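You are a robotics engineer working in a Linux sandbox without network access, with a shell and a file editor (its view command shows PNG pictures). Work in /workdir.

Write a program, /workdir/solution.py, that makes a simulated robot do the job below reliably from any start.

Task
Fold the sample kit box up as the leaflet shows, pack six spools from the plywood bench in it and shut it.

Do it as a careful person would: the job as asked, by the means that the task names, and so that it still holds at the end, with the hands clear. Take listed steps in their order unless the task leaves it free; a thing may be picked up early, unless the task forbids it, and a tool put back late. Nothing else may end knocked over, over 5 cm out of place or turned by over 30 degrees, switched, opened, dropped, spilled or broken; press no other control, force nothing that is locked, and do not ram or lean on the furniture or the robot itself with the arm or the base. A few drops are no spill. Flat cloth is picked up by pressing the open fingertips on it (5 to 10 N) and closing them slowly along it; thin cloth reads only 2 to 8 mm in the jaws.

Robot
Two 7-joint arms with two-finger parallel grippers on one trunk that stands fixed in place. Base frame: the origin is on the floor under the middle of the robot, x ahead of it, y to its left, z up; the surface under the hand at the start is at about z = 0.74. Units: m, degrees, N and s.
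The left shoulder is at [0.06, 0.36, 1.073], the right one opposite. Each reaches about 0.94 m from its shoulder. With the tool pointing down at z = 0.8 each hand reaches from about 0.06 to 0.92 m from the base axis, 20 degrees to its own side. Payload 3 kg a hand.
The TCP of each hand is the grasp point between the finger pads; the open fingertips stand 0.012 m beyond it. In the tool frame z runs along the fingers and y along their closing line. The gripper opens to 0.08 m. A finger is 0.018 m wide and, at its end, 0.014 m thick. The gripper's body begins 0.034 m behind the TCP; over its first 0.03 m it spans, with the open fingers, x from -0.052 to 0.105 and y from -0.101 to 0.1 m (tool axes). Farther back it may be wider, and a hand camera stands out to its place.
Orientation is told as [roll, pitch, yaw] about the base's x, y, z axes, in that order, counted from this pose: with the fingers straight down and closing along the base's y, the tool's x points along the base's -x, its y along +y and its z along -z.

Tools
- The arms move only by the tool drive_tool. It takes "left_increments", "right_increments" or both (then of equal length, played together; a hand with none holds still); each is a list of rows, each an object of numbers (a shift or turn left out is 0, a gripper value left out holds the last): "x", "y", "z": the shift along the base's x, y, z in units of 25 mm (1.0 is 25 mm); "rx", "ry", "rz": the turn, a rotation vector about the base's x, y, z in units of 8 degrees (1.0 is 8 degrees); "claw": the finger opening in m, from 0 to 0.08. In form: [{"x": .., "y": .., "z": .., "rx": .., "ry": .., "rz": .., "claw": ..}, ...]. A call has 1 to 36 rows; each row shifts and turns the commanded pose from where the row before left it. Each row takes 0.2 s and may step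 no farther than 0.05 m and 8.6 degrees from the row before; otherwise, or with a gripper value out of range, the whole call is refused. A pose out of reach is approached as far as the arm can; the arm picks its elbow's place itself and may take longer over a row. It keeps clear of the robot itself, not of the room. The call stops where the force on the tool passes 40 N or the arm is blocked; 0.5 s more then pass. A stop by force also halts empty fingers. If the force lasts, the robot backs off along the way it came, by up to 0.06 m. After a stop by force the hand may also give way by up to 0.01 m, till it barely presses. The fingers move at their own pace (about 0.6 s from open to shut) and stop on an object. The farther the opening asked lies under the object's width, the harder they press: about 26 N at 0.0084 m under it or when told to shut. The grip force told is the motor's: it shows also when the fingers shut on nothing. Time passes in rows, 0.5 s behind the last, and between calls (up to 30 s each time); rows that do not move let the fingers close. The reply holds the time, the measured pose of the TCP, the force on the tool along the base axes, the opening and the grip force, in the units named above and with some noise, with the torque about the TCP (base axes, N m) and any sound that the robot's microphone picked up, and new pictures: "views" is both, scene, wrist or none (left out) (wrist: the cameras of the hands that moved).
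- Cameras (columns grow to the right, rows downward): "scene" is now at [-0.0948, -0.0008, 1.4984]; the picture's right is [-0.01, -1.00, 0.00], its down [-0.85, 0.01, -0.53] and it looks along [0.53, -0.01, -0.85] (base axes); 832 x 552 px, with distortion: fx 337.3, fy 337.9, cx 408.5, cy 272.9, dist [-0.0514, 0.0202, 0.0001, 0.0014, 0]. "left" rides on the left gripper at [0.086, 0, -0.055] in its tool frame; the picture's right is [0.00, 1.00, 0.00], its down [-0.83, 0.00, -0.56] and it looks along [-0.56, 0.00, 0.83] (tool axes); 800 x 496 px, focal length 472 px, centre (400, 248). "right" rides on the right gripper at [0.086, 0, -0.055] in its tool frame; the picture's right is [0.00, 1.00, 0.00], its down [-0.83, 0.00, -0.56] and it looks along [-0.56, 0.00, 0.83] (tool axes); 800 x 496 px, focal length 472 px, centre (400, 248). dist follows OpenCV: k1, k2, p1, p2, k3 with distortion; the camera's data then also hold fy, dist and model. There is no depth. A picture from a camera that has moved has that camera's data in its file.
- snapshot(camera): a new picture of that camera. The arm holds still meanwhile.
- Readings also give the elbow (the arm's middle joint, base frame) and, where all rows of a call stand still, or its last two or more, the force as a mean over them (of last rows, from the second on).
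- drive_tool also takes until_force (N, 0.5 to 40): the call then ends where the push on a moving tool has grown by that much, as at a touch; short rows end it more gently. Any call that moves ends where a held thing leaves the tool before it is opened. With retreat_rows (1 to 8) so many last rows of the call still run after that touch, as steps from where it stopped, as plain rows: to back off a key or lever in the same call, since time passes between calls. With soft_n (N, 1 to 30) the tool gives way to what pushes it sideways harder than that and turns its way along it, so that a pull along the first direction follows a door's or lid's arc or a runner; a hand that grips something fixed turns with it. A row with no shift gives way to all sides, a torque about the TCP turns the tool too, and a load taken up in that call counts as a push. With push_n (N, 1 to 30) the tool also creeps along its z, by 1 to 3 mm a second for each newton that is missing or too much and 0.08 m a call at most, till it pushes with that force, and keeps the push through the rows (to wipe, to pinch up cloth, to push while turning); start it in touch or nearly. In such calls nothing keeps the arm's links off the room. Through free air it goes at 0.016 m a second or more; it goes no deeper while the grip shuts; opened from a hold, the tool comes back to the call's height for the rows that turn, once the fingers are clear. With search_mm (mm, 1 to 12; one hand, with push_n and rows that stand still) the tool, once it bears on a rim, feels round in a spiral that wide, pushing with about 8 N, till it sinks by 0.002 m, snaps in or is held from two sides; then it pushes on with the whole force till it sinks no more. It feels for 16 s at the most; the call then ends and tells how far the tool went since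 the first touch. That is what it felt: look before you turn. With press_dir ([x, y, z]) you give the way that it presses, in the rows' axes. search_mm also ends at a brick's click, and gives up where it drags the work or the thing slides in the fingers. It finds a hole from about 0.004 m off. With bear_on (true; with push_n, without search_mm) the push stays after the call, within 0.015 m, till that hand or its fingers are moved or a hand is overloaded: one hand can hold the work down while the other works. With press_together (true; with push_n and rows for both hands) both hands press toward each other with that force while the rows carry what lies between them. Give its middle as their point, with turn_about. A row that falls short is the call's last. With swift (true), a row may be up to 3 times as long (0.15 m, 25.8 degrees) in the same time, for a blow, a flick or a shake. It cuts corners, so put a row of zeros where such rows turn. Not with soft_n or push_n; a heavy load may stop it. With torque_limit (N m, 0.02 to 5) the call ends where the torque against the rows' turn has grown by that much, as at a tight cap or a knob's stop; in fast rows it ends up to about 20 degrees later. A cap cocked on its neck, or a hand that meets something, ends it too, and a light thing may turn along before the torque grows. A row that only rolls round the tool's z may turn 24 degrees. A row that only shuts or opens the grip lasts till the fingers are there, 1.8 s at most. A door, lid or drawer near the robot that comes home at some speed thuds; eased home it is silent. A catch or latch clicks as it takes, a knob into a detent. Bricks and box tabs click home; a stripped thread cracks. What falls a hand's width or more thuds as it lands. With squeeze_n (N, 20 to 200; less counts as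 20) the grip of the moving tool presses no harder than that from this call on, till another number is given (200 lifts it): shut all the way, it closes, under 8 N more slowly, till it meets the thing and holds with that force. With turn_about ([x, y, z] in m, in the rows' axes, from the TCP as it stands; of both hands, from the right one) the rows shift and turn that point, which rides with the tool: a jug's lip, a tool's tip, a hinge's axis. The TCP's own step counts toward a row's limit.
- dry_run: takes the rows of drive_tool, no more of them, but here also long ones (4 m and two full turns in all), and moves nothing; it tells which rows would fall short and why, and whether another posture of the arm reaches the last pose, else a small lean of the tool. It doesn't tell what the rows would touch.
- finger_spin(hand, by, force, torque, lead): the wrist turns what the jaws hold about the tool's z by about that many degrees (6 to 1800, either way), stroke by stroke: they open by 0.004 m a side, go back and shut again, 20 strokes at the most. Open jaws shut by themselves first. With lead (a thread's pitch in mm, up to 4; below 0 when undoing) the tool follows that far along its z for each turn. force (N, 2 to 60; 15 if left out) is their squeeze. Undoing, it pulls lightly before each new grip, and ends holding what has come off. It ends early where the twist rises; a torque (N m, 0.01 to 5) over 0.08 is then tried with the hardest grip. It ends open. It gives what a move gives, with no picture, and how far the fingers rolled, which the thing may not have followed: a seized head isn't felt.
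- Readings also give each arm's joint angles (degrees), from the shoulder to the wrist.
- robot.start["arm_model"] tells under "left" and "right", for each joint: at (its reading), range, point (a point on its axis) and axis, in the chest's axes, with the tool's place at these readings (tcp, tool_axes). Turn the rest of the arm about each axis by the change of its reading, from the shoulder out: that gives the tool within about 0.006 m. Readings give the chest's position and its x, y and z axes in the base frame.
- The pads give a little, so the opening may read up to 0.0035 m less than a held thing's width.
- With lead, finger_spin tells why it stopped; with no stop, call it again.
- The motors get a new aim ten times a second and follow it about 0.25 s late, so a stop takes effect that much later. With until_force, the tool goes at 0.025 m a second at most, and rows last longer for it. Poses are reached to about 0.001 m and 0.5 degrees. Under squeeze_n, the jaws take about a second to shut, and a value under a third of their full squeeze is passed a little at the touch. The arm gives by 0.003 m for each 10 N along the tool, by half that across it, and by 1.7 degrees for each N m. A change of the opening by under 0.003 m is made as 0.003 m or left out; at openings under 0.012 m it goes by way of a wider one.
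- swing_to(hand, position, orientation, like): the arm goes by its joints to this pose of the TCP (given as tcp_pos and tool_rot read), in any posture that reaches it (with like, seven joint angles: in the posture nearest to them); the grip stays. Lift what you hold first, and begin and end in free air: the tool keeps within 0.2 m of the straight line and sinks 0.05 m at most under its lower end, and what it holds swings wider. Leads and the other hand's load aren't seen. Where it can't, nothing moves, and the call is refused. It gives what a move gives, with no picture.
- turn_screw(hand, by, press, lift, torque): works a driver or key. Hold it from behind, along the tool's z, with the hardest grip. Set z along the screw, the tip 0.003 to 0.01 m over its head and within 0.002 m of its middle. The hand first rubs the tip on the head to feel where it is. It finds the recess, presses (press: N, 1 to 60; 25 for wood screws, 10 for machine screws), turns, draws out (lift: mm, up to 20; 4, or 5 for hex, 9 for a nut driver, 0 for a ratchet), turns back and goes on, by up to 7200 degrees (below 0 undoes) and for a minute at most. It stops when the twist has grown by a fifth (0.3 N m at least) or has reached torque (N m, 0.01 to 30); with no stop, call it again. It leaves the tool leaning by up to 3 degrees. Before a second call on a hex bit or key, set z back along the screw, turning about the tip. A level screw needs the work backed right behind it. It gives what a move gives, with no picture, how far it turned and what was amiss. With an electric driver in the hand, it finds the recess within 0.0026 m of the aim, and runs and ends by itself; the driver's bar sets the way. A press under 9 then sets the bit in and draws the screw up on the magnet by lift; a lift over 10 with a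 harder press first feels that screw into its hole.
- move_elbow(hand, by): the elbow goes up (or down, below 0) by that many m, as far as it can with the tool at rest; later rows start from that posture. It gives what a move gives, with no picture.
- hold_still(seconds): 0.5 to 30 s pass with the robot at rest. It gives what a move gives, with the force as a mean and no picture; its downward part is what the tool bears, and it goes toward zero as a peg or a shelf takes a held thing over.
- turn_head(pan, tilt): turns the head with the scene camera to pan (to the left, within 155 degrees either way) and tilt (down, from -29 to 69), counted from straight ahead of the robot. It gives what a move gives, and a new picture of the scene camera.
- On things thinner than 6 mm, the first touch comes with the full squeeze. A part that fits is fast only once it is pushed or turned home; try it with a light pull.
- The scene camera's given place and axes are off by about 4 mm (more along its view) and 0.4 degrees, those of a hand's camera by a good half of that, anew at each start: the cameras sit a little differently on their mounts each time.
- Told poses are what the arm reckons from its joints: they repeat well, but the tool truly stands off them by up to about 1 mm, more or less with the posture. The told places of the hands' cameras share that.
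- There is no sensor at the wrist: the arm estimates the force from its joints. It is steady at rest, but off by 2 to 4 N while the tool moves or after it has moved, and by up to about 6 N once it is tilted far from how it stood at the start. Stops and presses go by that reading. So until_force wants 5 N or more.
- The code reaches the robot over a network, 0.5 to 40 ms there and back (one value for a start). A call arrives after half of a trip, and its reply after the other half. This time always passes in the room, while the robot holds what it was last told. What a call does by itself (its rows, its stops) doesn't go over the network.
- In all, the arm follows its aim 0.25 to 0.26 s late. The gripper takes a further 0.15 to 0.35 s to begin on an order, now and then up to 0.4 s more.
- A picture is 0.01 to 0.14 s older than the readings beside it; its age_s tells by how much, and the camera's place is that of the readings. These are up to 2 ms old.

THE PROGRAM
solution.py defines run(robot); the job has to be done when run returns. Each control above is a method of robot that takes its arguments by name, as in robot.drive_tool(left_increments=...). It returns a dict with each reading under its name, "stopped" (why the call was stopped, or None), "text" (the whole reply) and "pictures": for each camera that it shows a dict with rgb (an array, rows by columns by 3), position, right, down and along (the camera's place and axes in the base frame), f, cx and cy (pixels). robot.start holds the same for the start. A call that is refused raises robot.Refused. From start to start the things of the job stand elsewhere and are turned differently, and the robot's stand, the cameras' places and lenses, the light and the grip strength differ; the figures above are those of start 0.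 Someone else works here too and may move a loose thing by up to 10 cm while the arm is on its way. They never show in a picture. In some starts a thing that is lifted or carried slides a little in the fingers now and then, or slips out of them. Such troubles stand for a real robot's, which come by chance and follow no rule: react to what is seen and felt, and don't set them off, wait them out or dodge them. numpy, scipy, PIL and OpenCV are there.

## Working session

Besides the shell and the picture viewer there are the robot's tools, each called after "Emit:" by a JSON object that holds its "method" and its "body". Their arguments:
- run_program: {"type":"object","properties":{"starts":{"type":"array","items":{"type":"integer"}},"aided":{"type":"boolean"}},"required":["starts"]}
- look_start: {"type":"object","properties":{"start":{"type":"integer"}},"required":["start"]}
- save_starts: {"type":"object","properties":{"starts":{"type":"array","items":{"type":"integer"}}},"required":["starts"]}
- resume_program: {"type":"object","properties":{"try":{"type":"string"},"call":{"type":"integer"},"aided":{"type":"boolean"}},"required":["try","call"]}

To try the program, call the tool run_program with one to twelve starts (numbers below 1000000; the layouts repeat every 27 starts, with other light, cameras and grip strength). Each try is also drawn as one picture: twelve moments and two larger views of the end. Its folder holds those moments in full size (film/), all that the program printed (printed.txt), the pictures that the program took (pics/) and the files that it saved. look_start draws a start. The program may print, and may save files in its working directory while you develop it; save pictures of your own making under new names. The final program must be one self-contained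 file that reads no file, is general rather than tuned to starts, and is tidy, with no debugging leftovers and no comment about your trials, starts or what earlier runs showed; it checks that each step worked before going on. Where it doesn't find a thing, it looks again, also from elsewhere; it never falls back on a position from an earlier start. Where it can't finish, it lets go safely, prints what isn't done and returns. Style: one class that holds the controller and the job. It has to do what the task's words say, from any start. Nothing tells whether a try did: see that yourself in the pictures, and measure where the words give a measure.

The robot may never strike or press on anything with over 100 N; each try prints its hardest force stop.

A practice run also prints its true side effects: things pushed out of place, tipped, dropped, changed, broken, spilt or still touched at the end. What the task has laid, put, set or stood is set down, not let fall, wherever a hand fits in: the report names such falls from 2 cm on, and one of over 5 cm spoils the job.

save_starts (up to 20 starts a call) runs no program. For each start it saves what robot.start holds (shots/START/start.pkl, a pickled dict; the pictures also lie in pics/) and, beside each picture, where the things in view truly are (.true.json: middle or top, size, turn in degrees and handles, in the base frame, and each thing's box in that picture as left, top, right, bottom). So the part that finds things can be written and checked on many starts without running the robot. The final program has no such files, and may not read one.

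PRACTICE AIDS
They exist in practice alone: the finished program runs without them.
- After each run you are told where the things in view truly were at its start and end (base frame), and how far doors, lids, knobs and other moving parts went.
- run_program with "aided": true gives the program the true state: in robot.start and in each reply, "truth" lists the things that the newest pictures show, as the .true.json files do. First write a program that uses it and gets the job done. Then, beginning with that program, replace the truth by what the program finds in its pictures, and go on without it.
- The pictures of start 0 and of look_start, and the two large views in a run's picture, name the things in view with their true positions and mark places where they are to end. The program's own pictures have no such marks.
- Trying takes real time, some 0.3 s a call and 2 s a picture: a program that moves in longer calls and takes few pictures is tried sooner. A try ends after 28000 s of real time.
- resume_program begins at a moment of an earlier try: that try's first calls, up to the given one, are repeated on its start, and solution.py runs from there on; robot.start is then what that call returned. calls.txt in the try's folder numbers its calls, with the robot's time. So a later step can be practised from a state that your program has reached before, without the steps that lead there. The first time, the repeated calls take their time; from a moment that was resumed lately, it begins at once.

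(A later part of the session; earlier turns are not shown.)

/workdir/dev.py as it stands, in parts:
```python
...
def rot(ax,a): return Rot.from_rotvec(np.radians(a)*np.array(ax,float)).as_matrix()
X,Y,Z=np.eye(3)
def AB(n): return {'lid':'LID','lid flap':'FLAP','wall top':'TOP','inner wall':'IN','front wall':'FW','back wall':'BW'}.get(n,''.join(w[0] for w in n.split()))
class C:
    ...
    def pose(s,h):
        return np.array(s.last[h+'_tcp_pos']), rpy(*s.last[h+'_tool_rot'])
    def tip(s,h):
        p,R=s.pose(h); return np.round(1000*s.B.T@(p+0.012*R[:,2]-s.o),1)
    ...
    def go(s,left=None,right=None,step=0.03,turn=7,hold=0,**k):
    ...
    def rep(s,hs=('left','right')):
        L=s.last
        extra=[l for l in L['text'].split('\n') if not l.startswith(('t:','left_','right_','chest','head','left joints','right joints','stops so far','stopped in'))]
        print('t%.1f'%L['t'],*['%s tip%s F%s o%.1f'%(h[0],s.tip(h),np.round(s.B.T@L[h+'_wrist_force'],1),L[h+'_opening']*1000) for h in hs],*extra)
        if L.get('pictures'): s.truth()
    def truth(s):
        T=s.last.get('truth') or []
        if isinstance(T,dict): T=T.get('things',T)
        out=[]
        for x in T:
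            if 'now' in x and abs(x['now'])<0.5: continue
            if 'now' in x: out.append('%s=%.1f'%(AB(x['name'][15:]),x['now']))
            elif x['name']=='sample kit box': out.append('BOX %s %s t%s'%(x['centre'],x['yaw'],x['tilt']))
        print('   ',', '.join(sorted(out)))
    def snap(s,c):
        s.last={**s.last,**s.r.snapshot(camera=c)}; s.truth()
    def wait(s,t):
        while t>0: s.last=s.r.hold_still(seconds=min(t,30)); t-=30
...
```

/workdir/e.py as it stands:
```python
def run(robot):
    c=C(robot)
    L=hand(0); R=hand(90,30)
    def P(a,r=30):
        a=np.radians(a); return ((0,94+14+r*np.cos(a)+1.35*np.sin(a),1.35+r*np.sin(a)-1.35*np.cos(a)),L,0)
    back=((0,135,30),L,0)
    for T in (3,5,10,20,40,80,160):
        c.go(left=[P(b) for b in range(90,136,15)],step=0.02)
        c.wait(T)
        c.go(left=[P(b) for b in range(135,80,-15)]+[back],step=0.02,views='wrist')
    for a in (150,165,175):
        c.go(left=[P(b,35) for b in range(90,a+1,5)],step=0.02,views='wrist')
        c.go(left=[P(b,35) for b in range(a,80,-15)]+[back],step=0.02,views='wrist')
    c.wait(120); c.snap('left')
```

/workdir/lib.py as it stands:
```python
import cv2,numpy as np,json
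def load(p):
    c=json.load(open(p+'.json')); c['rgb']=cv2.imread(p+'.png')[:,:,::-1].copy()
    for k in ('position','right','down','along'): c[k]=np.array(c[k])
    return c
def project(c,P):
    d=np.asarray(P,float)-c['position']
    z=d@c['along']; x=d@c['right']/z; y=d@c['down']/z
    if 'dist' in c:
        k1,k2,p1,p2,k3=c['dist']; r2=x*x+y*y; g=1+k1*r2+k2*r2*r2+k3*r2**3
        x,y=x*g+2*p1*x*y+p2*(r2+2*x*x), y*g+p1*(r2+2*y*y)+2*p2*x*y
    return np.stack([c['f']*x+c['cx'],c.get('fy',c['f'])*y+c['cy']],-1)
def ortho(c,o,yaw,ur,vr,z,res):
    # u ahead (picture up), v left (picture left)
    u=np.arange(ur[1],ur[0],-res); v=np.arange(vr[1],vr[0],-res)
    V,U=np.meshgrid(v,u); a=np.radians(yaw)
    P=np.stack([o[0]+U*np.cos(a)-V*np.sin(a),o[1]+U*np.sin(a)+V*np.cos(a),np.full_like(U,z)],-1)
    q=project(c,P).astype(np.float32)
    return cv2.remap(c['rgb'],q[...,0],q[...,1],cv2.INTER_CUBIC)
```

Emit:
{"method": "resume_program", "body": {"try": "008_start0", "call": 13, "aided": true}}

```text
start 0: the program ran to its end; ended at 521 s after 40 calls; force stops 3, the hardest at 42 N; side effects: kit box left side is still touched; picture: runs/009_start0/film.png
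truly, at the start (base frame, m): sample kit box middle [0.395, -0.022, 0.741], turned -84.0 degrees; spool middle [0.489, 0.175, 0.752], turned -54.0 degrees; sample kit box inside top [0.397, -0.022, 0.743], turned -84.0 degrees; spool middle [0.514, -0.206, 0.752], turned 40.0 degrees; spool middle [0.347, -0.218, 0.752], turned -11.0 degrees; spool middle [0.319, 0.225, 0.752], turned -96.0 degrees; spool middle [0.241, 0.185, 0.752], turned -72.0 degrees; spool middle [0.353, -0.297, 0.752], turned 38.0 degrees; sample kit box left lid wing middle [0.568, 0.102, 0.741], turned to 0.0 degrees (shut 90.0, open 0.0); sample kit box left back ear middle [0.476, 0.102, 0.741], turned to 0.0 degrees (shut 90.0, open 0.0); sample kit box right lid wing middle [0.589, -0.109, 0.741], turned to 0.0 degrees (shut 90.0, open 0.0); sample kit box right back ear middle [0.499, -0.128, 0.741], turned to 0.0 degrees (shut 90.0, open 0.0); sample kit box left side middle [0.383, 0.093, 0.741], turned to 0.0 degrees (shut 90.0, open 0.0); sample kit box lid middle [0.576, -0.004, 0.741], turned to 0.0 degrees (shut 90.0, open 0.0); sample kit box back wall middle [0.488, -0.013, 0.741], turned to -0.0 degrees (shut 90.0, open 0.0); sample kit box right side middle [0.407, -0.137, 0.741], turned to 0.0 degrees (shut 90.0, open 0.0)
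truly, at the end (base frame, m): sample kit box middle [0.4, -0.029, 0.741], turned -84.0 degrees; spool middle [0.489, 0.175, 0.752], turned -54.0 degrees; sample kit box inside top [0.402, -0.029, 0.743], turned -84.0 degrees; spool middle [0.347, -0.218, 0.752], turned -11.0 degrees; spool middle [0.319, 0.225, 0.752], turned -96.0 degrees; spool middle [0.241, 0.185, 0.752], turned -72.0 degrees; spool middle [0.353, -0.297, 0.752], turned 38.0 degrees; sample kit box left side middle [0.393, 0.048, 0.755], turned to 141.7 degrees (shut 90.0, open 0.0); sample kit box right side middle [0.411, -0.144, 0.742], turned to 0.3 degrees (shut 90.0, open 0.0); sample kit box left front ear middle [0.298, 0.043, 0.761], turned to -15.8 degrees (shut 90.0, open 0.0); sample kit box left back ear middle [0.483, 0.061, 0.76], turned to -16.1 degrees (shut 90.0, open 0.0); sample kit box front wall middle [0.307, -0.038, 0.742], turned to 0.1 degrees (shut 90.0, open 0.0); sample kit box back wall middle [0.493, -0.02, 0.741], turned to 0.0 degrees (shut 90.0, open 0.0); sample kit box wall top middle [0.283, -0.04, 0.742], turned to -0.0 degrees (shut 90.0, open 0.0); sample kit box right front ear middle [0.317, -0.153, 0.742], turned to 0.1 degrees (shut 90.0, open 0.0); sample kit box inner wall middle [0.258, -0.043, 0.742], turned to -0.0 degrees (shut 90.0, open 0.0)
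truly, parts that move: sample kit box left lid wing turns from 90 (shut) to 0 (open) degrees: 0 at the start, 0 to 0 on the way, 0 at the end; sample kit box left back ear turns from 90 (shut) to 0 (open) degrees: 0 at the start, -27.9 to 0.1 on the way, -16.1 at the end; sample kit box right lid wing turns from 90 (shut) to 0 (open) degrees: 0 at the start, 0 to 0 on the way, 0 at the end; sample kit box right back ear turns from 90 (shut) to 0 (open) degrees: 0 at the start, 0 to 0.4 on the way, 0.3 at the end; sample kit box left side turns from 90 (shut) to 0 (open) degrees: 0 at the start, 0 to 146.8 on the way, 141.7 at the end; sample kit box lid turns from 90 (shut) to 0 (open) degrees: 0 at the start, 0 to 0 on the way, 0 at the end; sample kit box back wall turns from 90 (shut) to 0 (open) degrees: -0 at the start, -0 to 0.1 on the way, 0 at the end; sample kit box right side turns from 90 (shut) to 0 (open) degrees: 0 at the start, 0 to 0.3 on the way, 0.3 at the end
t35.5 l tip[ 0.6 88.7 23.3] F[1.4 6.  3.9] o0.0
t40.7 l tip[  1.  135.4  29.5] F[0.6 0.3 1.3] o0.0
    BOX [0.397, -0.022, 0.741] -84.0 t0, ls=76.9
t42.2 l tip[ 0.8 89.3 22.8] F[0.9 7.2 1.6] o0.0
t49.5 l tip[  0.3 135.5  29.3] F[ 1.2  1.2 -0.2] o0.0
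    BOX [0.397, -0.022, 0.741] -84.0 t0, ls=79.5
t51.0 l tip[ 0.4 88.7 22.6] F[1.3 7.  3.8] o0.0
t63.2 l tip[  0.8 135.7  29.6] F[0.7 1.4 1.4] o0.0
    BOX [0.397, -0.022, 0.741] -84.0 t0, lbe=-0.9, lfe=-0.9, ls=80.1
t64.7 l tip[ 0.4 89.  23.3] F[0.  4.  2.7] o0.0
t86.9 l tip[  1.  135.9  29.5] F[0.4 1.1 1.1] o0.0
    BOX [0.397, -0.022, 0.741] -84.0 t0, lbe=-0.9, lfe=-1.0, ls=80.1
t88.5 l tip[ 0.6 88.5 22.9] F[-0.5  4.1  3.9] o0.0
t131.2 l tip[  0.6 135.3  28.7] F[ 0.3 -0.   1.4] o0.0
    BOX [0.397, -0.022, 0.741] -84.0 t0, lbe=-1.0, lfe=-1.1, ls=80.1
t132.7 l tip[ 0.7 88.8 22.7] F[-0.2  5.4  4.3] o0.0
t216.0 l tip[  0.4 134.9  29.1] F[-0.4  0.9  1.2] o0.0
    BOX [0.397, -0.022, 0.741] -84.0 t0, lbe=-1.2, lfe=-1.2, ls=80.1
t217.5 l tip[ 0.3 88.6 22.9] F[-0.9  5.   3.6] o0.0
t382.2 l tip[  0.7 135.4  29.2] F[ 0.4 -0.4  1.3] o0.0
    BOX [0.397, -0.022, 0.741] -84.0 t0, lbe=-1.0, lfe=-1.0, ls=80.1
t385.6 l tip[ 1.3 82.4 24.1] F[-3.8 18.3 16. ] o0.0
    BOX [0.398, -0.023, 0.741] -84.0 t0, lbe=-6.9, lfe=-6.9, ls=138.5
t387.5 l tip[  0.5 135.4  29.1] F[0.3 1.7 1.5] o0.0
    BOX [0.398, -0.023, 0.741] -84.0 t0, lbe=-0.8, lfe=-0.8, ls=81.0
t391.4 l tip[ 1.5 79.  20.1] F[-5.3 25.2 27.3] o0.0
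    BOX [0.398, -0.024, 0.741] -85.0 t0, lbe=-20.2, lfe=-20.2, ls=144.4
t393.6 l tip[  1.  136.1  29. ] F[1.  0.5 0. ] o0.0
    BOX [0.398, -0.024, 0.741] -85.0 t0, lbe=-8.1, lfe=-8.1, ls=83.1
STOP stopped in row 19 (left hand): the force on the tool passed its limit at 42 N (the readings are from after the stop) (hand on the other arm); the commanded pose is now the measured one
t397.8 l tip[ 1.8 76.7 19. ] F[-2.3 12.8 19.8] o0.0
    BOX [0.399, -0.026, 0.741] -85.0 t0, lbe=-27.9, lfe=-27.9, ls=146.8
STOP stopped in row 2 (left hand): the force on the tool passed its limit at 40 N (the readings are from after the stop) (hand on the other arm); the commanded pose is now the measured one
t398.6 l tip[ 2.3 76.8 21.6] F[0.8 3.7 5.8] o0.0
    BOX [0.4, -0.028, 0.741] -84.0 t0, lbe=-20.0, lfe=-19.9, ls=142.4
    BOX [0.4, -0.029, 0.741] -84.0 t0, lbe=-16.1, lfe=-15.8, ls=141.7
```

```bash
cd /workdir
for g in osmesa egl; do MUJOCO_GL=$g python3 -c "
import mujoco
m=mujoco.MjModel.from_xml_string('<mujoco><worldbody><geom size=\"1\"/></worldbody></mujoco>');d=mujoco.MjData(m)
r=mujoco.Renderer(m,100,100);mujoco.mj_forward(m,d);r.update_scene(d);print(r.render().shape)" 2>&1 | tail -1; done; which gcc cc; python3 -c "import numba" 2>&1 | tail -1
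python3 - <<'EOF'
import json,numpy as np,glob
acc={}
for s in range(14):
    T={}
    for c in ['scene','left','right']:
        for x in json.load(open(f'shots/{s}/pics/000_{c}.true.json'))['things']: T[x['name']+(str(x['centre']) if x['name']=='spool' else '')]=x
    b=T['sample kit box']; o=np.array(b['centre'][:2])
    l=np.array(T['sample kit box left side']['pivot'][:2]) if 'sample kit box left side' in T else None
    a=np.radians(b['yaw']+90)
    if l is not None and 'sample kit box right side' in T:
        d=l-np.array(T['sample kit box right side']['pivot'][:2]); a=np.arctan2(-d[0],d[1])
    B=np.array([[np.cos(a),np.sin(a)],[-np.sin(a),np.cos(a)]])
    f=lambda p:B@(np.array(p[:2])-o)*1000
    print(s,o,round(np.degrees(a),1),sorted([tuple(f(x['centre']).round().astype(int).tolist()) for x in T.values() if x['name']=='spool'],key=lambda p:p[1]), [(x['centre'],x['yaw']) for x in T.values() if x['name']=='box leaflet'])
    for x in T.values():
        if 'pivot' in x: acc.setdefault(x['name'][15:],[]).append(np.r_[f(x['pivot']),f(x['centre'])])
for k,v in acc.items(): print(k,len(v),np.mean(v,0).round(1))
EOF
```

```text
AttributeError: 'NoneType' object has no attribute 'glGetError'
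AttributeError: 'NoneType' object has no attribute 'eglQueryString'
ModuleNotFoundError: No module named 'numba'
0 [ 0.395 -0.022] 5.8 [(-70, -269), (100, -195), (-68, -190), (113, 186), (-132, 222), (-51, 253)] []
1 [0.498 0.046] 6.7 [(-51, -332), (175, -234), (-122, -216), (184, 189), (-76, 207), (111, 266)] []
2 [ 0.486 -0.128] 16.3 [(35, -283), (-165, -238), (-77, -190), (-29, 190), (146, 201), (80, 280)] []
3 [0.493 0.03 ] 2.0 [(97, -196), (-67, -194), (-162, -165), (-156, 211), (-45, 282), (38, 343)] []
4 [ 0.399 -0.04 ] 4.0 [(-95, -299), (-20, -236), (-151, -216), (75, 194), (-94, 236), (133, 275)] [([0.782, -0.044, 0.873], -90.0)]
5 [0.418 0.   ] 19.6 [(15, -209), (-74, -180), (-145, -147), (170, 206), (10, 234), (104, 289)] []
6 [0.375 0.012] 15.0 [(-25, -348), (73, -284), (-167, -199), (113, 157), (37, 193), (-58, 197)] [([0.789, -0.03, 0.873], -90.0)]
7 [0.576 0.013] 4.9 [(-5, -316), (-91, -235), (37, -217), (109, 207), (-54, 248), (92, 289)] []
8 [ 0.466 -0.116] -7.6 [(95, -269), (74, -176), (-12, -164), (-167, 236), (60, 247), (102, 328)] []
9 [ 0.446 -0.106] 2.8 [(-120, -260), (3, -206), (-102, -172), (72, 232), (-126, 239), (-49, 257)] []
10 [ 0.421 -0.043] -8.3 [(-21, -362), (30, -253), (-105, -223), (-105, 181), (6, 183), (-19, 263)] []
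11 [ 0.38  -0.089] 11.0 [(-35, -363), (44, -294), (-102, -225), (161, 175), (69, 204), (-56, 224)] []
12 [ 0.428 -0.055] -13.0 [(138, -295), (-26, -229), (168, -211), (-81, 161), (2, 203), (-165, 214)] []
13 [0.495 0.022] -19.0 [(116, -294), (55, -201), (217, -178), (-155, 153), (-15, 225), (-107, 251)] []
left lid wing 10 [181.2  89.8 183.9 106. ]
left back ear 12 [ 68.  116.3  92.4 115.6]
right lid wing 6 [ 181.5  -89.4  184.  -105.7]
right back ear 12 [  68.3 -116.4   92.9 -115.6]
left side 12 [ -0.   93.9  -0.3 115.7]
lid 9 [ 1.147e+02 -1.000e-01  1.813e+02 -1.000e-01]
back wall 11 [71.6  0.  93.2 -0.1]
right side 11 [   0.   -94.2   -0.  -115.7]
left front ear 4 [-68.7 116.4 -95.9 115.5]
right front ear 7 [ -68.4 -116.4  -95.8 -115.5]
front wall 4 [-71.2   0.  -93.1  -0.2]
wall top 4 [-1.142e+02 -3.000e-01 -1.181e+02 -1.000e-01]
inner wall 3 [-1.212e+02 -1.000e-01 -1.422e+02 -5.000e-01]
lid flap 5 [ 2.476e+02  2.000e-01  2.650e+02 -1.000e-01]which: no gcc in (/usr/local/sbin:/usr/local/bin:/usr/sbin:/usr/bin:/sbin:/bin)
which: no cc in (/usr/local/sbin:/usr/local/bin:/usr/sbin:/usr/bin:/sbin:/bin)
```

```bash
cd /workdir && cat > sim.py <<'EOF'
"""Rough local stand-in: the box and two floating hands (my own model, for designing moves)."""
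import mujoco, numpy as np, cv2
from scipy.spatial import ConvexHull
from scipy.spatial.transform import Rotation as Rot
R0=np.diag([-1.,1,-1]); T=1.35
def f(a,k=1e-3): return ' '.join('%.6f'%(x*k) for x in np.ravel(a))
class Refused(Exception): pass
class Sim:
    Refused=Refused
    def __init__(s,o=(0.395,-0.022),yaw=5.8,mu=0.5,muf=1.0,spools=(),leaf=290,K=1.35,latch=True,frac=0.6):
        s.meshes=[]; s.len={}; s.frac=frac; s.K=K; s.latch=latch
        def mesh(pts,att):
            n='m%d'%len(s.meshes); s.meshes.append('<mesh name="%s" vertex="%s"/>'%(n,f(pts)))
            return '<geom type="mesh" mesh="%s" %s/>'%(n,att)
        card='density="170" friction="%g" rgba="0.2 0.6 0.6 1"'%mu
        def box(u0,u1,v0,v1): return '<geom type="box" pos="%s" size="%s" %s/>'%(f([(u0+u1)/2,(v0+v1)/2,0]),f([abs(u1-u0)/2,abs(v1-v0)/2,T]),card)
        def poly(P): return mesh([(u,v,z) for u,v in P for z in (-T,T)],card)
        def body(n,pos,ax,L,g,kids=''):
            s.len[n]=L
            return '<body name="%s" pos="%s"><joint name="%s" axis="%s" stiffness="%g" damping="%g" armature="2e-5" frictionloss="%g"/>%s%s</body>'%(n,f(pos),n,f(ax,1),K*L/1000,0.02*L/1000,0.025*L/1000,g,kids)
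        k=''
        for n,g in (('l',1),('r',-1)):
            ears=''
            for e,d,L in (('f',-1,55),('b',1,48.6)):
                ears+=body(n+e+'e',(d*68.3,0,0),(0,-d,0),38,poly([(0,g*3.5),(d*L,g*3.5),(d*L,g*31),(d*(L-20),g*41.5),(0,g*41.5)]))
            k+=body(n+'s',(0,g*94,0),(g,0,0),137,box(-68.3,68.3,0,g*43.4),ears)
        k+=body('FW',(-71.5,0,0),(0,1,0),188,box(-43.2,0,-95,95),body('TOP',(-43.2,0,0),(0,1,0),182,box(-6.5,0,-91,91),body('IN',(-6.5,0,0),(0,1,0),182,poly([(0,-91),(0,91),(-41.5,88.5),(-41.5,-88.5)]))))
        w=''.join(body(n+'lw',(0,g*89.6,0),(g,0,0),122,poly([(5.5,0),(6,g*7),(12,g*15),(24,g*25),(43,g*35.4),(116,g*35.4),(127,0)])) for n,g in (('l',1),('r',-1)))
        w+=body('FLAP',(133,0,0),(0,-1,0),170,poly([(0,-85),(0,85),(35,75),(35,-75)]))
        k+=body('BW',(71.5,0,0),(0,-1,0),188,box(0,43.2,-95,95),body('LID',(43.2,0,0),(0,-1,0),179,box(0,133,-89.6,89.6),w))
        hands=''; act=''
        for h,y in (('left',0.23),('right',-0.28)):
            def hb(c,z,n,col='0.85 0.85 0.85 1'): return '<geom name="%s_%s" type="box" pos="%s" size="%s" mass="0.3" friction="0.5" rgba="%s"/>'%(h,n,f(c),f(z),col)
            g=mesh([(x*a,yy*b,z) for a,b,z in ((20,85,-34),(22,101,-48),(31,101,-100)) for x in (-1,1) for yy in (-1,1)],'name="%s_body" mass="2" friction="0.5" rgba="0.85 0.85 0.85 1"'%h)
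            g+=hb((-41,0,-62),(11,18,19),'conn','0.3 0.3 0.3 1')+hb((88,0,-57),(17,14,17),'cam','0.3 0.3 0.3 1')+hb((52,0,-75),(22,5,8),'stalk','0.3 0.3 0.3 1')
            g+='<geom name="%s_wrist" type="cylinder" pos="0 0 -0.19" size="0.05 0.09" mass="1" rgba="0.85 0.85 0.85 1"/>'%h
            for i,q in enumerate((1,-1)):
                att='mass="0.03" friction="%g" priority="1" condim="4" rgba="0.4 0.4 0.45 1"'%muf
                fg=mesh([(x*a,q*yy,z) for a,z in ((6,12),(9,9),(9,-4.5)) for x in (-1,1) for yy in (0,14)],att)
                fg+=mesh([(x*a,q*yy,z) for a,ys,z in ((9,(6,14),-4.5),(10.5,(17,25.5),-21)) for x in (-1,1) for yy in ys],att)
                fg+=mesh([(x*10.5,q*yy,z) for z in (-21,-33) for x in (-1,1) for yy in (9.5,25.5)],att)
                g+='<body name="%s_f%d" gravcomp="1"><joint name="%s_f%d" type="slide" axis="0 %d 0" range="0 0.04" damping="60" armature="0.3"/>%s</body>'%(h,i,h,i,q,fg)
            js=''
            for i,(ty,ax,kp,kv,ar) in enumerate((('slide','1 0 0',5000,300,2),('slide','0 1 0',5000,300,2),('slide','0 0 1',2800,250,2),('hinge','0 0 1',34,2.5,0.03),('hinge','0 1 0',34,2.5,0.03),('hinge','1 0 0',34,2.5,0.03))):
                js+='<joint name="%s%d" type="%s" axis="%s" damping="%g" armature="%g"/>'%(h,i,ty,ax,kv/3,ar)
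                act+='<position joint="%s%d" kp="%g" kv="%g"/>'%(h,i,kp,kv*0.4)
            act+='<position joint="%s_f0" kp="12000" forcerange="-60 60"/>'%h
            hands+='<body name="%s_m" gravcomp="1">%s<inertial pos="0 0 0" mass="0.1" diaginertia="1e-3 1e-3 1e-3"/><body name="%s" quat="0 0 1 0" gravcomp="1">%s</body></body>'%(h,js,h,g)
        sp=''.join('<body name="spool%d" pos="%g %g 0.752"><freejoint/><geom type="cylinder" size="0.022 0.012" mass="0.03" rgba="0.8 0.3 0.2 1"/></body>'%(i,x,y) for i,(x,y) in enumerate(spools))
        a=np.radians(yaw); B=Rot.from_euler('z',a).as_matrix(); s.B0=B; s.o0=np.array([o[0],o[1],0.74])
        lf=mesh([s.o0*1000+B@np.array([leaf+u,v,z]) for u,z in ((0,0),(96,265),(193,0)) for v in (-210,210)],'name="leaflet" rgba="0.9 0.9 0.8 1"')
        xml='''<mujoco><option timestep="0.001" integrator="implicitfast" cone="elliptic" impratio="10" noslip_iterations="2"><flag multiccd="enable"/></option><compiler angle="radian"/>
<default><geom solref="0.004 1" solimp="0.95 0.99 0.001"/></default><asset>%s</asset><worldbody>
<geom name="table" type="box" pos="0.55 0 0.72" size="0.5 0.6 0.02" friction="0.5" rgba="0.7 0.55 0.35 1"/>%s
<body name="box" pos="%g %g 0.74135" euler="0 0 %g"><freejoint/>%s%s</body>%s%s</worldbody>
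<contact><exclude body1="FW" body2="IN"/><exclude body1="left_f0" body2="left_f1"/><exclude body1="right_f0" body2="right_f1"/></contact>
<equality><joint joint1="left_f0" joint2="left_f1" solref="0.003 1"/><joint joint1="right_f0" joint2="right_f1" solref="0.003 1"/>
<joint name="k0" joint1="TOP" polycoef="1.5708 0 0 0 0" active="false"/><joint name="k1" joint1="IN" polycoef="1.5708 0 0 0 0" active="false"/><joint name="k2" joint1="FW" polycoef="1.5708 0 0 0 0" active="false"/></equality><actuator>%s</actuator></mujoco>'''%(''.join(s.meshes),lf,o[0],o[1],a,box(-71.5,71.5,-94,94),k,hands,sp,act)
        s.m=m=mujoco.MjModel.from_xml_string(xml); s.d=d=mujoco.MjData(m)
        s.names=list(s.len); s.qa=np.array([m.joint(n).qposadr[0] for n in s.names]); s.ji=np.array([m.joint(n).id for n in s.names])
        s.k0=m.jnt_stiffness[s.ji].copy(); s.rest=np.zeros(len(s.qa)); s.peak=np.zeros(len(s.qa))
        s.cmd={}; s.claw={'left':0.08,'right':0.08}; s.frames=[]; s.hits={}; s.fmax=0
        for h,y in (('left',0.23),('right',-0.28)):
            s.cmd[h]=[np.array([0.45,y,1.0]),np.eye(3)]
            for i in range(3): d.joint('%s%d'%(h,i)).qpos=s.cmd[h][0][i]
            d.joint(h+'_f0').qpos=d.joint(h+'_f1').qpos=0.04
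            d.ctrl[(0 if h=='left' else 7)+6]=0.04
        s.run(0.1); s.start=s.read()
    def tick(s):
        m,d=s.m,s.d
        for h,a in (('left',0),('right',7)):
            p,R=s.cmd[h]; e=Rot.from_matrix(R).as_euler('ZYX'); e[0]=d.ctrl[a+3]+(e[0]-d.ctrl[a+3]+np.pi)%(2*np.pi)-np.pi
            d.ctrl[a:a+3]=p; d.ctrl[a+3:a+6]=e; d.ctrl[a+6]+=np.clip(s.claw[h]/2-d.ctrl[a+6],-0.0007,0.0007)
        mujoco.mj_step(m,d,10)
        q=d.qpos[s.qa]; s.peak=np.maximum(s.peak,q)
        s.rest=np.maximum(s.rest,0.75*s.frac*(q-0.15)); s.rest+=np.maximum(s.frac*q-s.rest,0)*0.01/3.3
        m.qpos_spring[s.qa]=s.rest; m.jnt_stiffness[s.ji]=s.k0*np.clip(4-3*(s.peak-0.15)/0.3,1,4)
        if s.latch and not d.eq_active[2] and all(abs(s.angle(n)-90)<t for n,t in (('FW',4),)) and s.angle('TOP')+s.angle('IN')>175: d.eq_active[2:5]=1; print('   click')
        for g in d.contact.geom[:d.ncon]:
            n=[m.geom(i).name or m.body(m.geom_bodyid[i]).name for i in g]
            hand=[x.startswith(('left_','right_')) for x in n]; fing=[x[-3:] in ('_f0','_f1') for x in n]
            if all(hand) or any(a and not b for a,b in zip(hand,fing)) or ('leaflet' in n): s.hits.setdefault(tuple(sorted(n)),round(d.time,1))
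    def run(s,t):
        for _ in range(round(t/0.01)): s.tick()
    def angle(s,n): return float(np.degrees(s.d.joint(n).qpos[0]))
    def force(s,h):
        a=0 if h=='left' else 7
        return -np.array([s.d.actuator_force[a+i]+s.d.joint('%s%d'%(h,i)).qfrc_passive[0]*0 for i in range(3)])
    def read(s,stopped=None,views=None):
        d=s.d; r={'t':d.time,'stopped':stopped,'text':'','pictures':{}}
        for h in ('left','right'):
            b=d.body(h); r[h+'_tcp_pos']=b.xpos.copy(); r[h+'_tool_rot']=Rot.from_matrix(b.xmat.reshape(3,3)@R0).as_euler('xyz',degrees=True)
            r[h+'_wrist_force']=s.force(h); r[h+'_opening']=2*float(d.joint(h+'_f0').qpos[0]); r[h+'_grasp_force']=abs(d.actuator_force[6 if h=='left' else 13])/2
        b=d.body('box'); M=b.xmat.reshape(3,3)
        r['truth']=[{'name':'sample kit box','centre':b.xpos.round(4).tolist(),'yaw':round(np.degrees(np.arctan2(M[1,0],M[0,0]))-90,2),'tilt':round(np.degrees(np.arccos(min(1,M[2,2]))),1)}]+[{'name':'sample kit box '+n,'now':s.angle(n)} for n in s.names]
        if views: r['pictures']={'x':1}; s.shot()
        return r
    def drive_tool(s,left_increments=None,right_increments=None,views=None,until_force=None,**k):
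        P={h:r for h,r in (('left',left_increments),('right',right_increments)) if r}
        for i in range(len(next(iter(P.values())))):
            D={}
            for h,r in P.items():
                r=r[i]; dp=np.array([r.get(a,0) for a in 'xyz'])*0.025; w=np.array([r.get('r'+a,0) for a in 'xyz'])*8
                assert np.linalg.norm(dp)<=0.05 and np.linalg.norm(w)<=8.6
                if 'claw' in r: s.claw[h]=r['claw']
                D[h]=(dp/20,Rot.from_rotvec(w/20,degrees=True).as_matrix())
            for _ in range(20):
                for h,(dp,dR) in D.items(): s.cmd[h][0]=s.cmd[h][0]+dp; s.cmd[h][1]=dR@s.cmd[h][1]
                s.tick()
        s.run(0.5); return s.read(None,views)
    def hold_still(s,seconds):
        s.run(min(seconds,1)); q=s.d.qpos[s.qa]; t=max(seconds-1,0)
        s.rest+=np.maximum(s.frac*q-s.rest,0)*(1-np.exp(-t/3.3)); s.d.time+=t; s.run(0.3); return s.read()
    def snapshot(s,camera): return s.read(None,'x')
    def faces(s):
        if hasattr(s,'_f'): return s._f
        m=s.m; s._f=[]
        for g in range(m.ngeom):
            z=m.geom_size[g]; t=m.geom_type[g]
            if t==6: V=np.array([(a,b,c) for a in (-1,1) for b in (-1,1) for c in (-1,1)])*z
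            elif t==5: V=np.array([(z[0]*np.cos(a),z[0]*np.sin(a),c*z[1]) for a in np.arange(12)*np.pi/6 for c in (-1,1)])
            else: i=m.geom_dataid[g]; V=m.mesh_vert[m.mesh_vertadr[i]:m.mesh_vertadr[i]+m.mesh_vertnum[i]].astype(float)
            E=ConvexHull(V).equations; E=E[np.unique(E.round(3),axis=0,return_index=True)[1]]
            s._f.append([(V[np.abs(V@e[:3]+e[3])<2e-5],e[:3]) for e in E])
        return s._f
    view=(-60,25); zoom=1100; at=(20,0,60)
    def shot(s,view=None,W=400,H=300):
        az,el=np.radians(view or s.view); al=s.B0@np.array([np.cos(el)*np.cos(az),np.cos(el)*np.sin(az),-np.sin(el)])
        ri=np.cross(al,[0,0,1]); ri/=np.linalg.norm(ri); dn=np.cross(al,ri); M=np.array([ri,dn,al])*s.zoom; c=s.o0+s.B0@np.array(s.at)/1000
        im=np.full((H,W,3),255,np.uint8); zb=np.full((H,W),1e9); yy,xx=np.mgrid[:H,:W]
        for g,F in enumerate(s.faces()):
            Rg=s.d.geom_xmat[g].reshape(3,3); pg=s.d.geom_xpos[g]
            for V,n in F:
                n=Rg@n; nv=M@n/s.zoom
                if nv[2]>-0.01 or len(V)<3: continue
                q=(V@Rg.T+pg-c)@M.T+[W/2,H/2,0]; hull=cv2.convexHull(np.round(q[:,:2]*16).astype(np.int32))
                mk=np.zeros((H,W),np.uint8); cv2.fillConvexPoly(mk,hull,1,8,4); cv2.polylines(mk,[hull],True,2,1,8,4)
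                i=np.nonzero(mk); z=np.clip(q[0,2]-(nv[0]*(xx[i]-q[0,0])+nv[1]*(yy[i]-q[0,1]))/nv[2],q[:,2].min(),q[:,2].max()); ok=z<zb[i]+0.3
                i=(i[0][ok],i[1][ok]); zb[i]=z[ok]; col=s.m.geom_rgba[g][2::-1]*255*(0.7+0.3*(n@[-0.3,0.4,0.85]))
                im[i]=np.where(mk[i][:,None]==2,col*0.45,col)
        cv2.putText(im,'%.1f'%s.d.time,(3,14),0,0.5,(0,0,200)); s.frames.append(im)
    def film(s,name='tmp/a.png',n=4,frames=None):
        F=list(frames or s.frames); F+=[F[0]*0]*(-len(F)%n)
        cv2.imwrite(name,np.vstack([np.hstack(F[i:i+n]) for i in range(0,len(F),n)])); print('hits',s.hits)
    def save(s,name):
        import pickle; pickle.dump((s.d.qpos.copy(),s.d.ctrl.copy(),s.d.eq_active.copy(),s.d.time,s.rest,s.peak,s.cmd,s.claw),open('tmp/%s.pkl'%name,'wb'))
    def restore(s,name):
        import pickle; s.d.qpos[:],s.d.ctrl[:],s.d.eq_active[:],s.d.time,s.rest,s.peak,s.cmd,s.claw=pickle.load(open('tmp/%s.pkl'%name,'rb'))
        s.m.qpos_spring[s.qa]=s.rest; s.run(0.05); s.start=s.read()
EOF
python3 - <<'EOF'
s=open('/workdir/dev.py').read()
s=s.replace("def AB(n): return {","def AB(n): return n if ' ' not in n and n!='lid' else {")
s=s.replace("    def truth(s):","""    def sync(s):
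        T={x['name']:x for x in s.last.get('truth') or []}
        b=T.get('sample kit box')
        if not b: print('no box seen'); return
        a=b['yaw']+90
        if 'pivot' in T.get('sample kit box left side',{}) and 'sample kit box right side' in T:
            P=[(n,np.array(T['sample kit box '+n]['pivot'][:2]),np.array(q)/1000) for n,q in (('left side',(0,94)),('right side',(0,-94)),('front wall',(-71.5,0)),('back wall',(71.5,0))) if 'sample kit box '+n in T]
            p=np.array([x[1] for x in P]); q=np.array([x[2] for x in P]); p=p-p.mean(0); q=q-q.mean(0)
            a=(a+np.degrees(np.arctan2((q[:,0]*p[:,1]-q[:,1]*p[:,0]).sum(),(p*q).sum())))/2
        s.o=np.array([*b['centre'][:2],0.74]); s.B=rot(Z,a)
    def truth(s):""")
open('/workdir/dev.py','w').write(s)
EOF
cat > steps.py <<'EOF'
OTHER={'left':'right','right':'left'}; SG={'left':1,'right':-1}
def sd(a): return np.sin(np.radians(a))
def cd(a): return np.cos(np.radians(a))
def at(off,p,R):
    "tip centre such that the tool-frame offset (mm from the tip centre) lies at p"
    return np.array(p,float)-R@np.array(off,float)
def corner(R,d,gap=0):
    "offset of the square finger edge that faces direction d"
    return (0,np.sign(R[:,1]@d)*(14+gap/2),0)
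def mv(c,h,path,**k): return c.go(**{h:path},**k)
def hold(c,h,u,v,R,claw=0,depth=8):
    mv(c,h,[((u,v,65),R,claw),((u,v,7),R,claw)],step=0.02)
    mv(c,h,[((u,v,2.7),R,claw)],step=0.001)
    mv(c,h,[((u,v,2.7-depth),R,claw)],step=0.002)
def side(c,h,u0=0):
    g=SG[h]; o=OTHER[h]; R=hand(0); H=hand(90*g)
    c.go(**{h:[((u0,g*160,70),R,0)],o:[((0,-g*48,65),H,50)]})
    hold(c,o,0,-g*48,H,50)
    mv(c,h,[((u0,g*156,4),R,0)],step=0.02); mv(c,h,[((u0,g*156,-1.5),R,0)],step=0.001,hold=1)
    z0=c.tip(h)[2]
    mv(c,h,[((u0,g*156,z0+0.3),R,0),((u0,g*148.5,z0+0.3),R,0)],step=0.002,hold=1)
    e=abs(c.tip(h)[1])-14
    def P(a,r,Rr,v0=0): return (at(corner(Rr,-g*Y),(u0,g*(e-43.4+r*cd(a)+v0*sd(a)),z0+0.3+r*sd(a)+(1.05-v0*cd(a) if v0 else 0)),Rr),Rr,0)
    path=[P(a,41.4,R) for a in range(0,66,4)]
    for a in (72,80,90,100,110,120,128,133):
        path.append(P(a,np.interp(a,(64,85),(41,31)),hand(0,-g*np.interp(a,(64,110),(0,18))),1.35))
    mv(c,h,path,step=0.006,views='wrist'); c.wait(7)
    mv(c,h,[path[-3],path[-5],((u0,g*135,40),R,0),((u0,g*150,75),R,0)],step=0.02,views='wrist')
def ear(c,h,d,tilt=80,end=160):
    g=SG[h]; R=hand(-90*g); z=22; hv=94+(z+9)/np.tan(np.radians(tilt))
    def P(a,r):
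        n=np.array([d*sd(a)*-1,-g*cd(a),0])*-1   # outer face normal
        e=np.array([d*cd(a),-g*sd(a),0])
        sup=np.array([np.sign(n[0])*14,np.sign(n[1])*9,0])
        k=14*abs(n[0])+9*abs(n[1])
        hinge=np.array([d*68.3,g*np.interp(a,(0,100,160),(hv,94,hv)),z])
        return (hinge+r*e+(k+1.35)*n,R,0)
    p0=P(0,32)[0]+np.array([0,g*8,0])
    path=[(p0+[0,0,45],R,0),(p0,R,0)]
    mv(c,h,path)
    mv(c,h,[P(a,np.interp(a,(0,90,160),(32,28,32))) for a in range(0,end+1,10)],step=0.008,views='wrist'); c.wait(6)
    p=P(end,32)[0]
    mv(c,h,[P(end-30,32),P(end-50,32),(P(end-50,32)[0]+[0,0,45],R,0)],step=0.02,views='wrist')
def release(c,h,up=70):
    p,R=c.cmd[h]; R=c.B.T@R; t=c.tip(h)
    mv(c,h,[((t[0],t[1],t[2]+3),R),((t[0],t[1],up),R)],step=0.02)
def front(c,h):
    g=SG[h]; o=OTHER[h]; R=hand(-90*g); H=hand(180); v=g*22
    c.go(**{h:[((-100,g*100,80),R,0),((-190,v,70),R,0)],o:[((30,-g*100,80),hand(g*135),50),((47,-g*25,70),H,50)]})
    hold(c,o,47,-g*25,H,50,10)
    mv(c,h,[((-184,v,4),R,0)],step=0.02); mv(c,h,[((-184,v,-1.5),R,0)],step=0.001,hold=1)
    z0=c.tip(h)[2]
    mv(c,h,[((-184,v,z0+0.3),R,0),((-174.5,v,z0+0.3),R,0)],step=0.002,hold=1)
    e=c.tip(h)[0]+14
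    def Q(u,z,gap=0): return (at(corner(R,X,gap),(u,v,z),R),R,gap)
    # a chain bent evenly: front wall a, the two top creases b each
    def chain(a,b,r,off=0):
        p=np.array([e+91.7,1.35])
        for L,t in ((43.2,a),(6.5,a+b),(r,a+2*b)): p=p+L*np.array([-cd(t),sd(t)])
        return p+off*np.array([-sd(t),-cd(t)])
    for ab in ([(a,a*0.3,39.5,1) for a in range(0,22,3)],[(a,a*0.3,39.5,1) for a in range(24,43,3)],[(50,15,36,1.35),(60,16,32,1.35),(70,17,30,1.35),(80,18,30,1.35),(90,19,30,1.35)]):
        mv(c,h,[Q(*chain(*x)) for x in ab],step=0.006,views='wrist')
    mv(c,h,[Q(*chain(90,b,r,1.35),gap) for b,r,gap in ((25,32,10),(30,33,20),(35,35,30),(40,37,40),(45,38,40))],step=0.006,views='wrist')
    mv(c,h,[Q(*chain(90,47,38,1.35),40)])
    release(c,o); mv(c,o,[((60,-g*150,100),H,50)])
    def S(b,r,back):
        p=chain(90,b,r,1.35); gap=p[0]-(e+91.7-1.35-back)
        return (np.array([p[0]-gap/2,v,p[1]]),R,max(gap,0))
    mv(c,h,[S(50,24,10),S(55,25,8),S(60,26,4),S(65,27,1)],step=0.004,views='wrist')
    mv(c,h,[S(b,28,0) for b in range(68,91,3)],step=0.004,views='wrist')
    p=S(90,28,0)[0]
    mv(c,h,[(p,R,0)],hold=5,views='wrist'); c.wait(5)
    mv(c,h,[(p,R,30)],hold=4); mv(c,h,[(p+[0,0,60],R,30)],views='wrist')
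def tray(c,snap):
    side(c,'left'); c.go(left=[((0,150,75),hand(-90),50)]); release(c,'right'); c.go(right=[((0,-160,75),hand(0),0)]); snap()
    side(c,'right'); c.go(right=[((0,-150,75),hand(90),0)]); snap()
    ear(c,'right',1); ear(c,'right',-1)
    release(c,'left'); c.go(left=[((0,130,70),hand(-90),0)],right=[((0,-55,70),hand(90),50)]); snap(); hold(c,'right',0,-55,hand(90),50)
    ear(c,'left',1); ear(c,'left',-1); release(c,'right'); snap()
EOF
cat > t1.py <<'EOF'
from sim import *
exec(open('dev.py').read()); exec(open('steps.py').read())
s=Sim(); c=C(s)
tray(c,c.sync); s.save('ears'); s.film()
EOF
time python3 t1.py | grep -v '^t'
```

```text
    BOX [0.3949, -0.0227, 0.7413] -84.14 t0.0, ls=128.9
    BOX [0.3948, -0.0224, 0.7413] -84.13 t0.0, ls=76.2
    BOX [0.3945, -0.0215, 0.7413] -84.19 t0.0, ls=76.0, rs=128.6
    BOX [0.3946, -0.0218, 0.7413] -84.19 t0.0, ls=76.1, rs=76.1
    BOX [0.3723, -0.0007, 0.7413] -93.44 t0.0, ls=76.3, rbe=105.3, rs=81.1
    BOX [0.3733, -0.0013, 0.7413] -92.87 t0.0, ls=74.5, rbe=61.0, rs=74.2
    BOX [0.3862, 0.0098, 0.7413] -87.16 t0.0, ls=75.2, rbe=61.0, rs=85.3
    BOX [0.3817, 0.0122, 0.7413] -90.84 t0.0, ls=75.0, rbe=60.9, rs=74.5
    BOX [0.3617, -0.012, 0.7413] -81.14 t0.0, LID=0.5, lbe=105.5, ls=81.3, rbe=61.4, rs=76.3
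    BOX [0.3625, -0.0106, 0.7413] -81.39 t0.0, lbe=60.6, ls=74.4, rbe=61.4, rs=75.9
    BOX [0.3765, -0.0202, 0.7413] -87.79 t0.0, lbe=60.6, ls=85.4, rbe=61.6, rs=75.4
    BOX [0.3723, -0.0231, 0.7413] -84.05 t0.0, LID=0.6, lbe=60.5, ls=74.7, rbe=61.7, rs=75.2
hits {}
real	0m35.998s
user	0m35.795s
sys	0m0.180s
```

View /workdir/tmp/a.png

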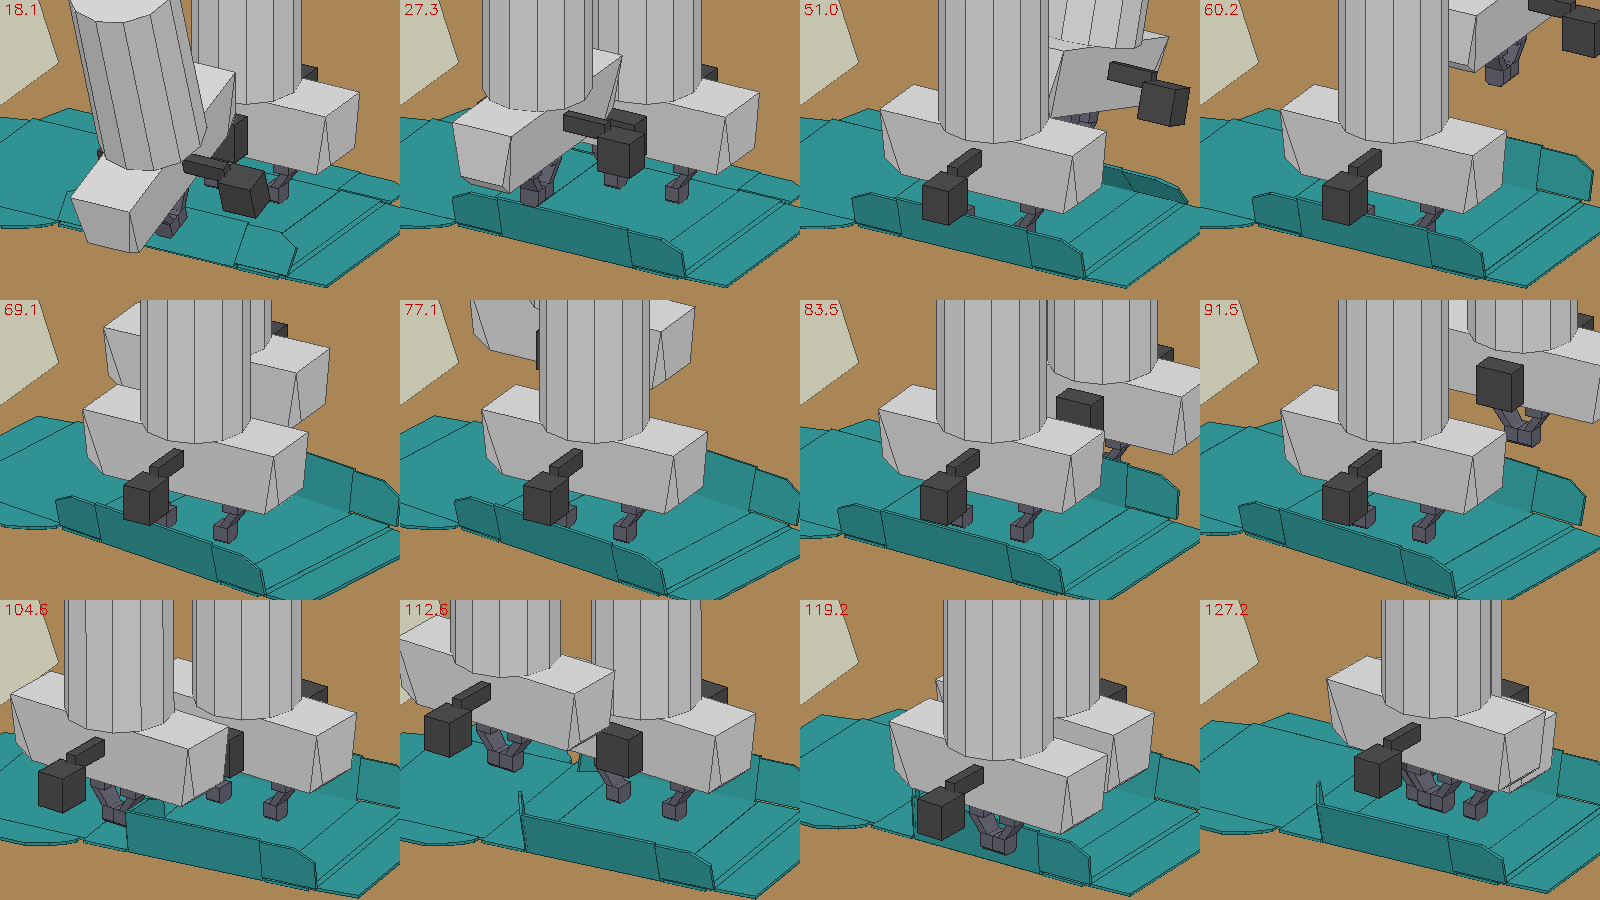

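```bash
cd /workdir && python3 - <<'EOF'
s=open('sim.py').read()
s=s.replace("            Rg=s.d.geom_xmat[g]","            if s.hide and s.m.geom(g).name.startswith(('left_','right_')): continue\n            Rg=s.d.geom_xmat[g]")
s=s.replace("view=(-60,25);","hide=False; every=0; view=(-60,25);")
s=s.replace("                s.tick()\n        s.run(0.5)","                s.tick()\n            if s.every and i%s.every==s.every-1: s.shot()\n        s.run(0.5)")
open('sim.py','w').write(s)
EOF
cat > t1.py <<'EOF'
from sim import *
exec(open('dev.py').read()); exec(open('steps.py').read())
s=Sim(); c=C(s)
side(c,'left'); c.go(left=[((0,150,75),hand(-90),50)]); release(c,'right'); c.go(right=[((0,-160,75),hand(0),0)]); c.sync()
side(c,'right'); c.go(right=[((0,-150,75),hand(90),0)]); c.sync(); s.save('sides')
s.frames=[]; s.hide=True; s.every=3; s.view=(20,50); s.zoom=2200; s.at=(70,-80,20)
ear(c,'right',1); s.film()
EOF
time python3 t1.py | tail -12
```

```text
t45.5 r tip[  -0.  -150.6    0.3] F[ -0.1 -10.1   0.1] o-0.6 
t51.0 r tip[ -0.2 -87.1  23.1] F[-1.2 -3.9  6.9] o-0.1 
    BOX [0.3945, -0.0215, 0.7413] -84.19 t0.0, ls=76.0, rs=128.6
t60.2 r tip[   0. -150.   75.] F[ 0. -0.  0.] o0.0 
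    BOX [0.3946, -0.0218, 0.7413] -84.19 t0.0, ls=76.1, rs=76.1
t63.3 r tip[   0. -150.   75.] F[ 0. -0. -0.] o0.0 
t65.0 r tip[ 100.3 -117.8   22. ] F[ 0. -0. -0.] o0.0 
t69.1 r tip[ 46.2 -74.9  24.7] F[15.4 -0.8  7.5] o-0.9 
    BOX [0.3723, -0.0007, 0.7413] -93.44 t0.0, ls=76.3, rbe=105.3, rs=81.1
t77.1 r tip[ 73.9 -58.8  67. ] F[-0.  0.  0.] o0.0 
    BOX [0.3733, -0.0013, 0.7413] -92.87 t0.0, ls=74.5, rbe=61.0, rs=74.2
hits {}
real	0m27.863s
user	0m27.850s
sys	0m0.092s
```

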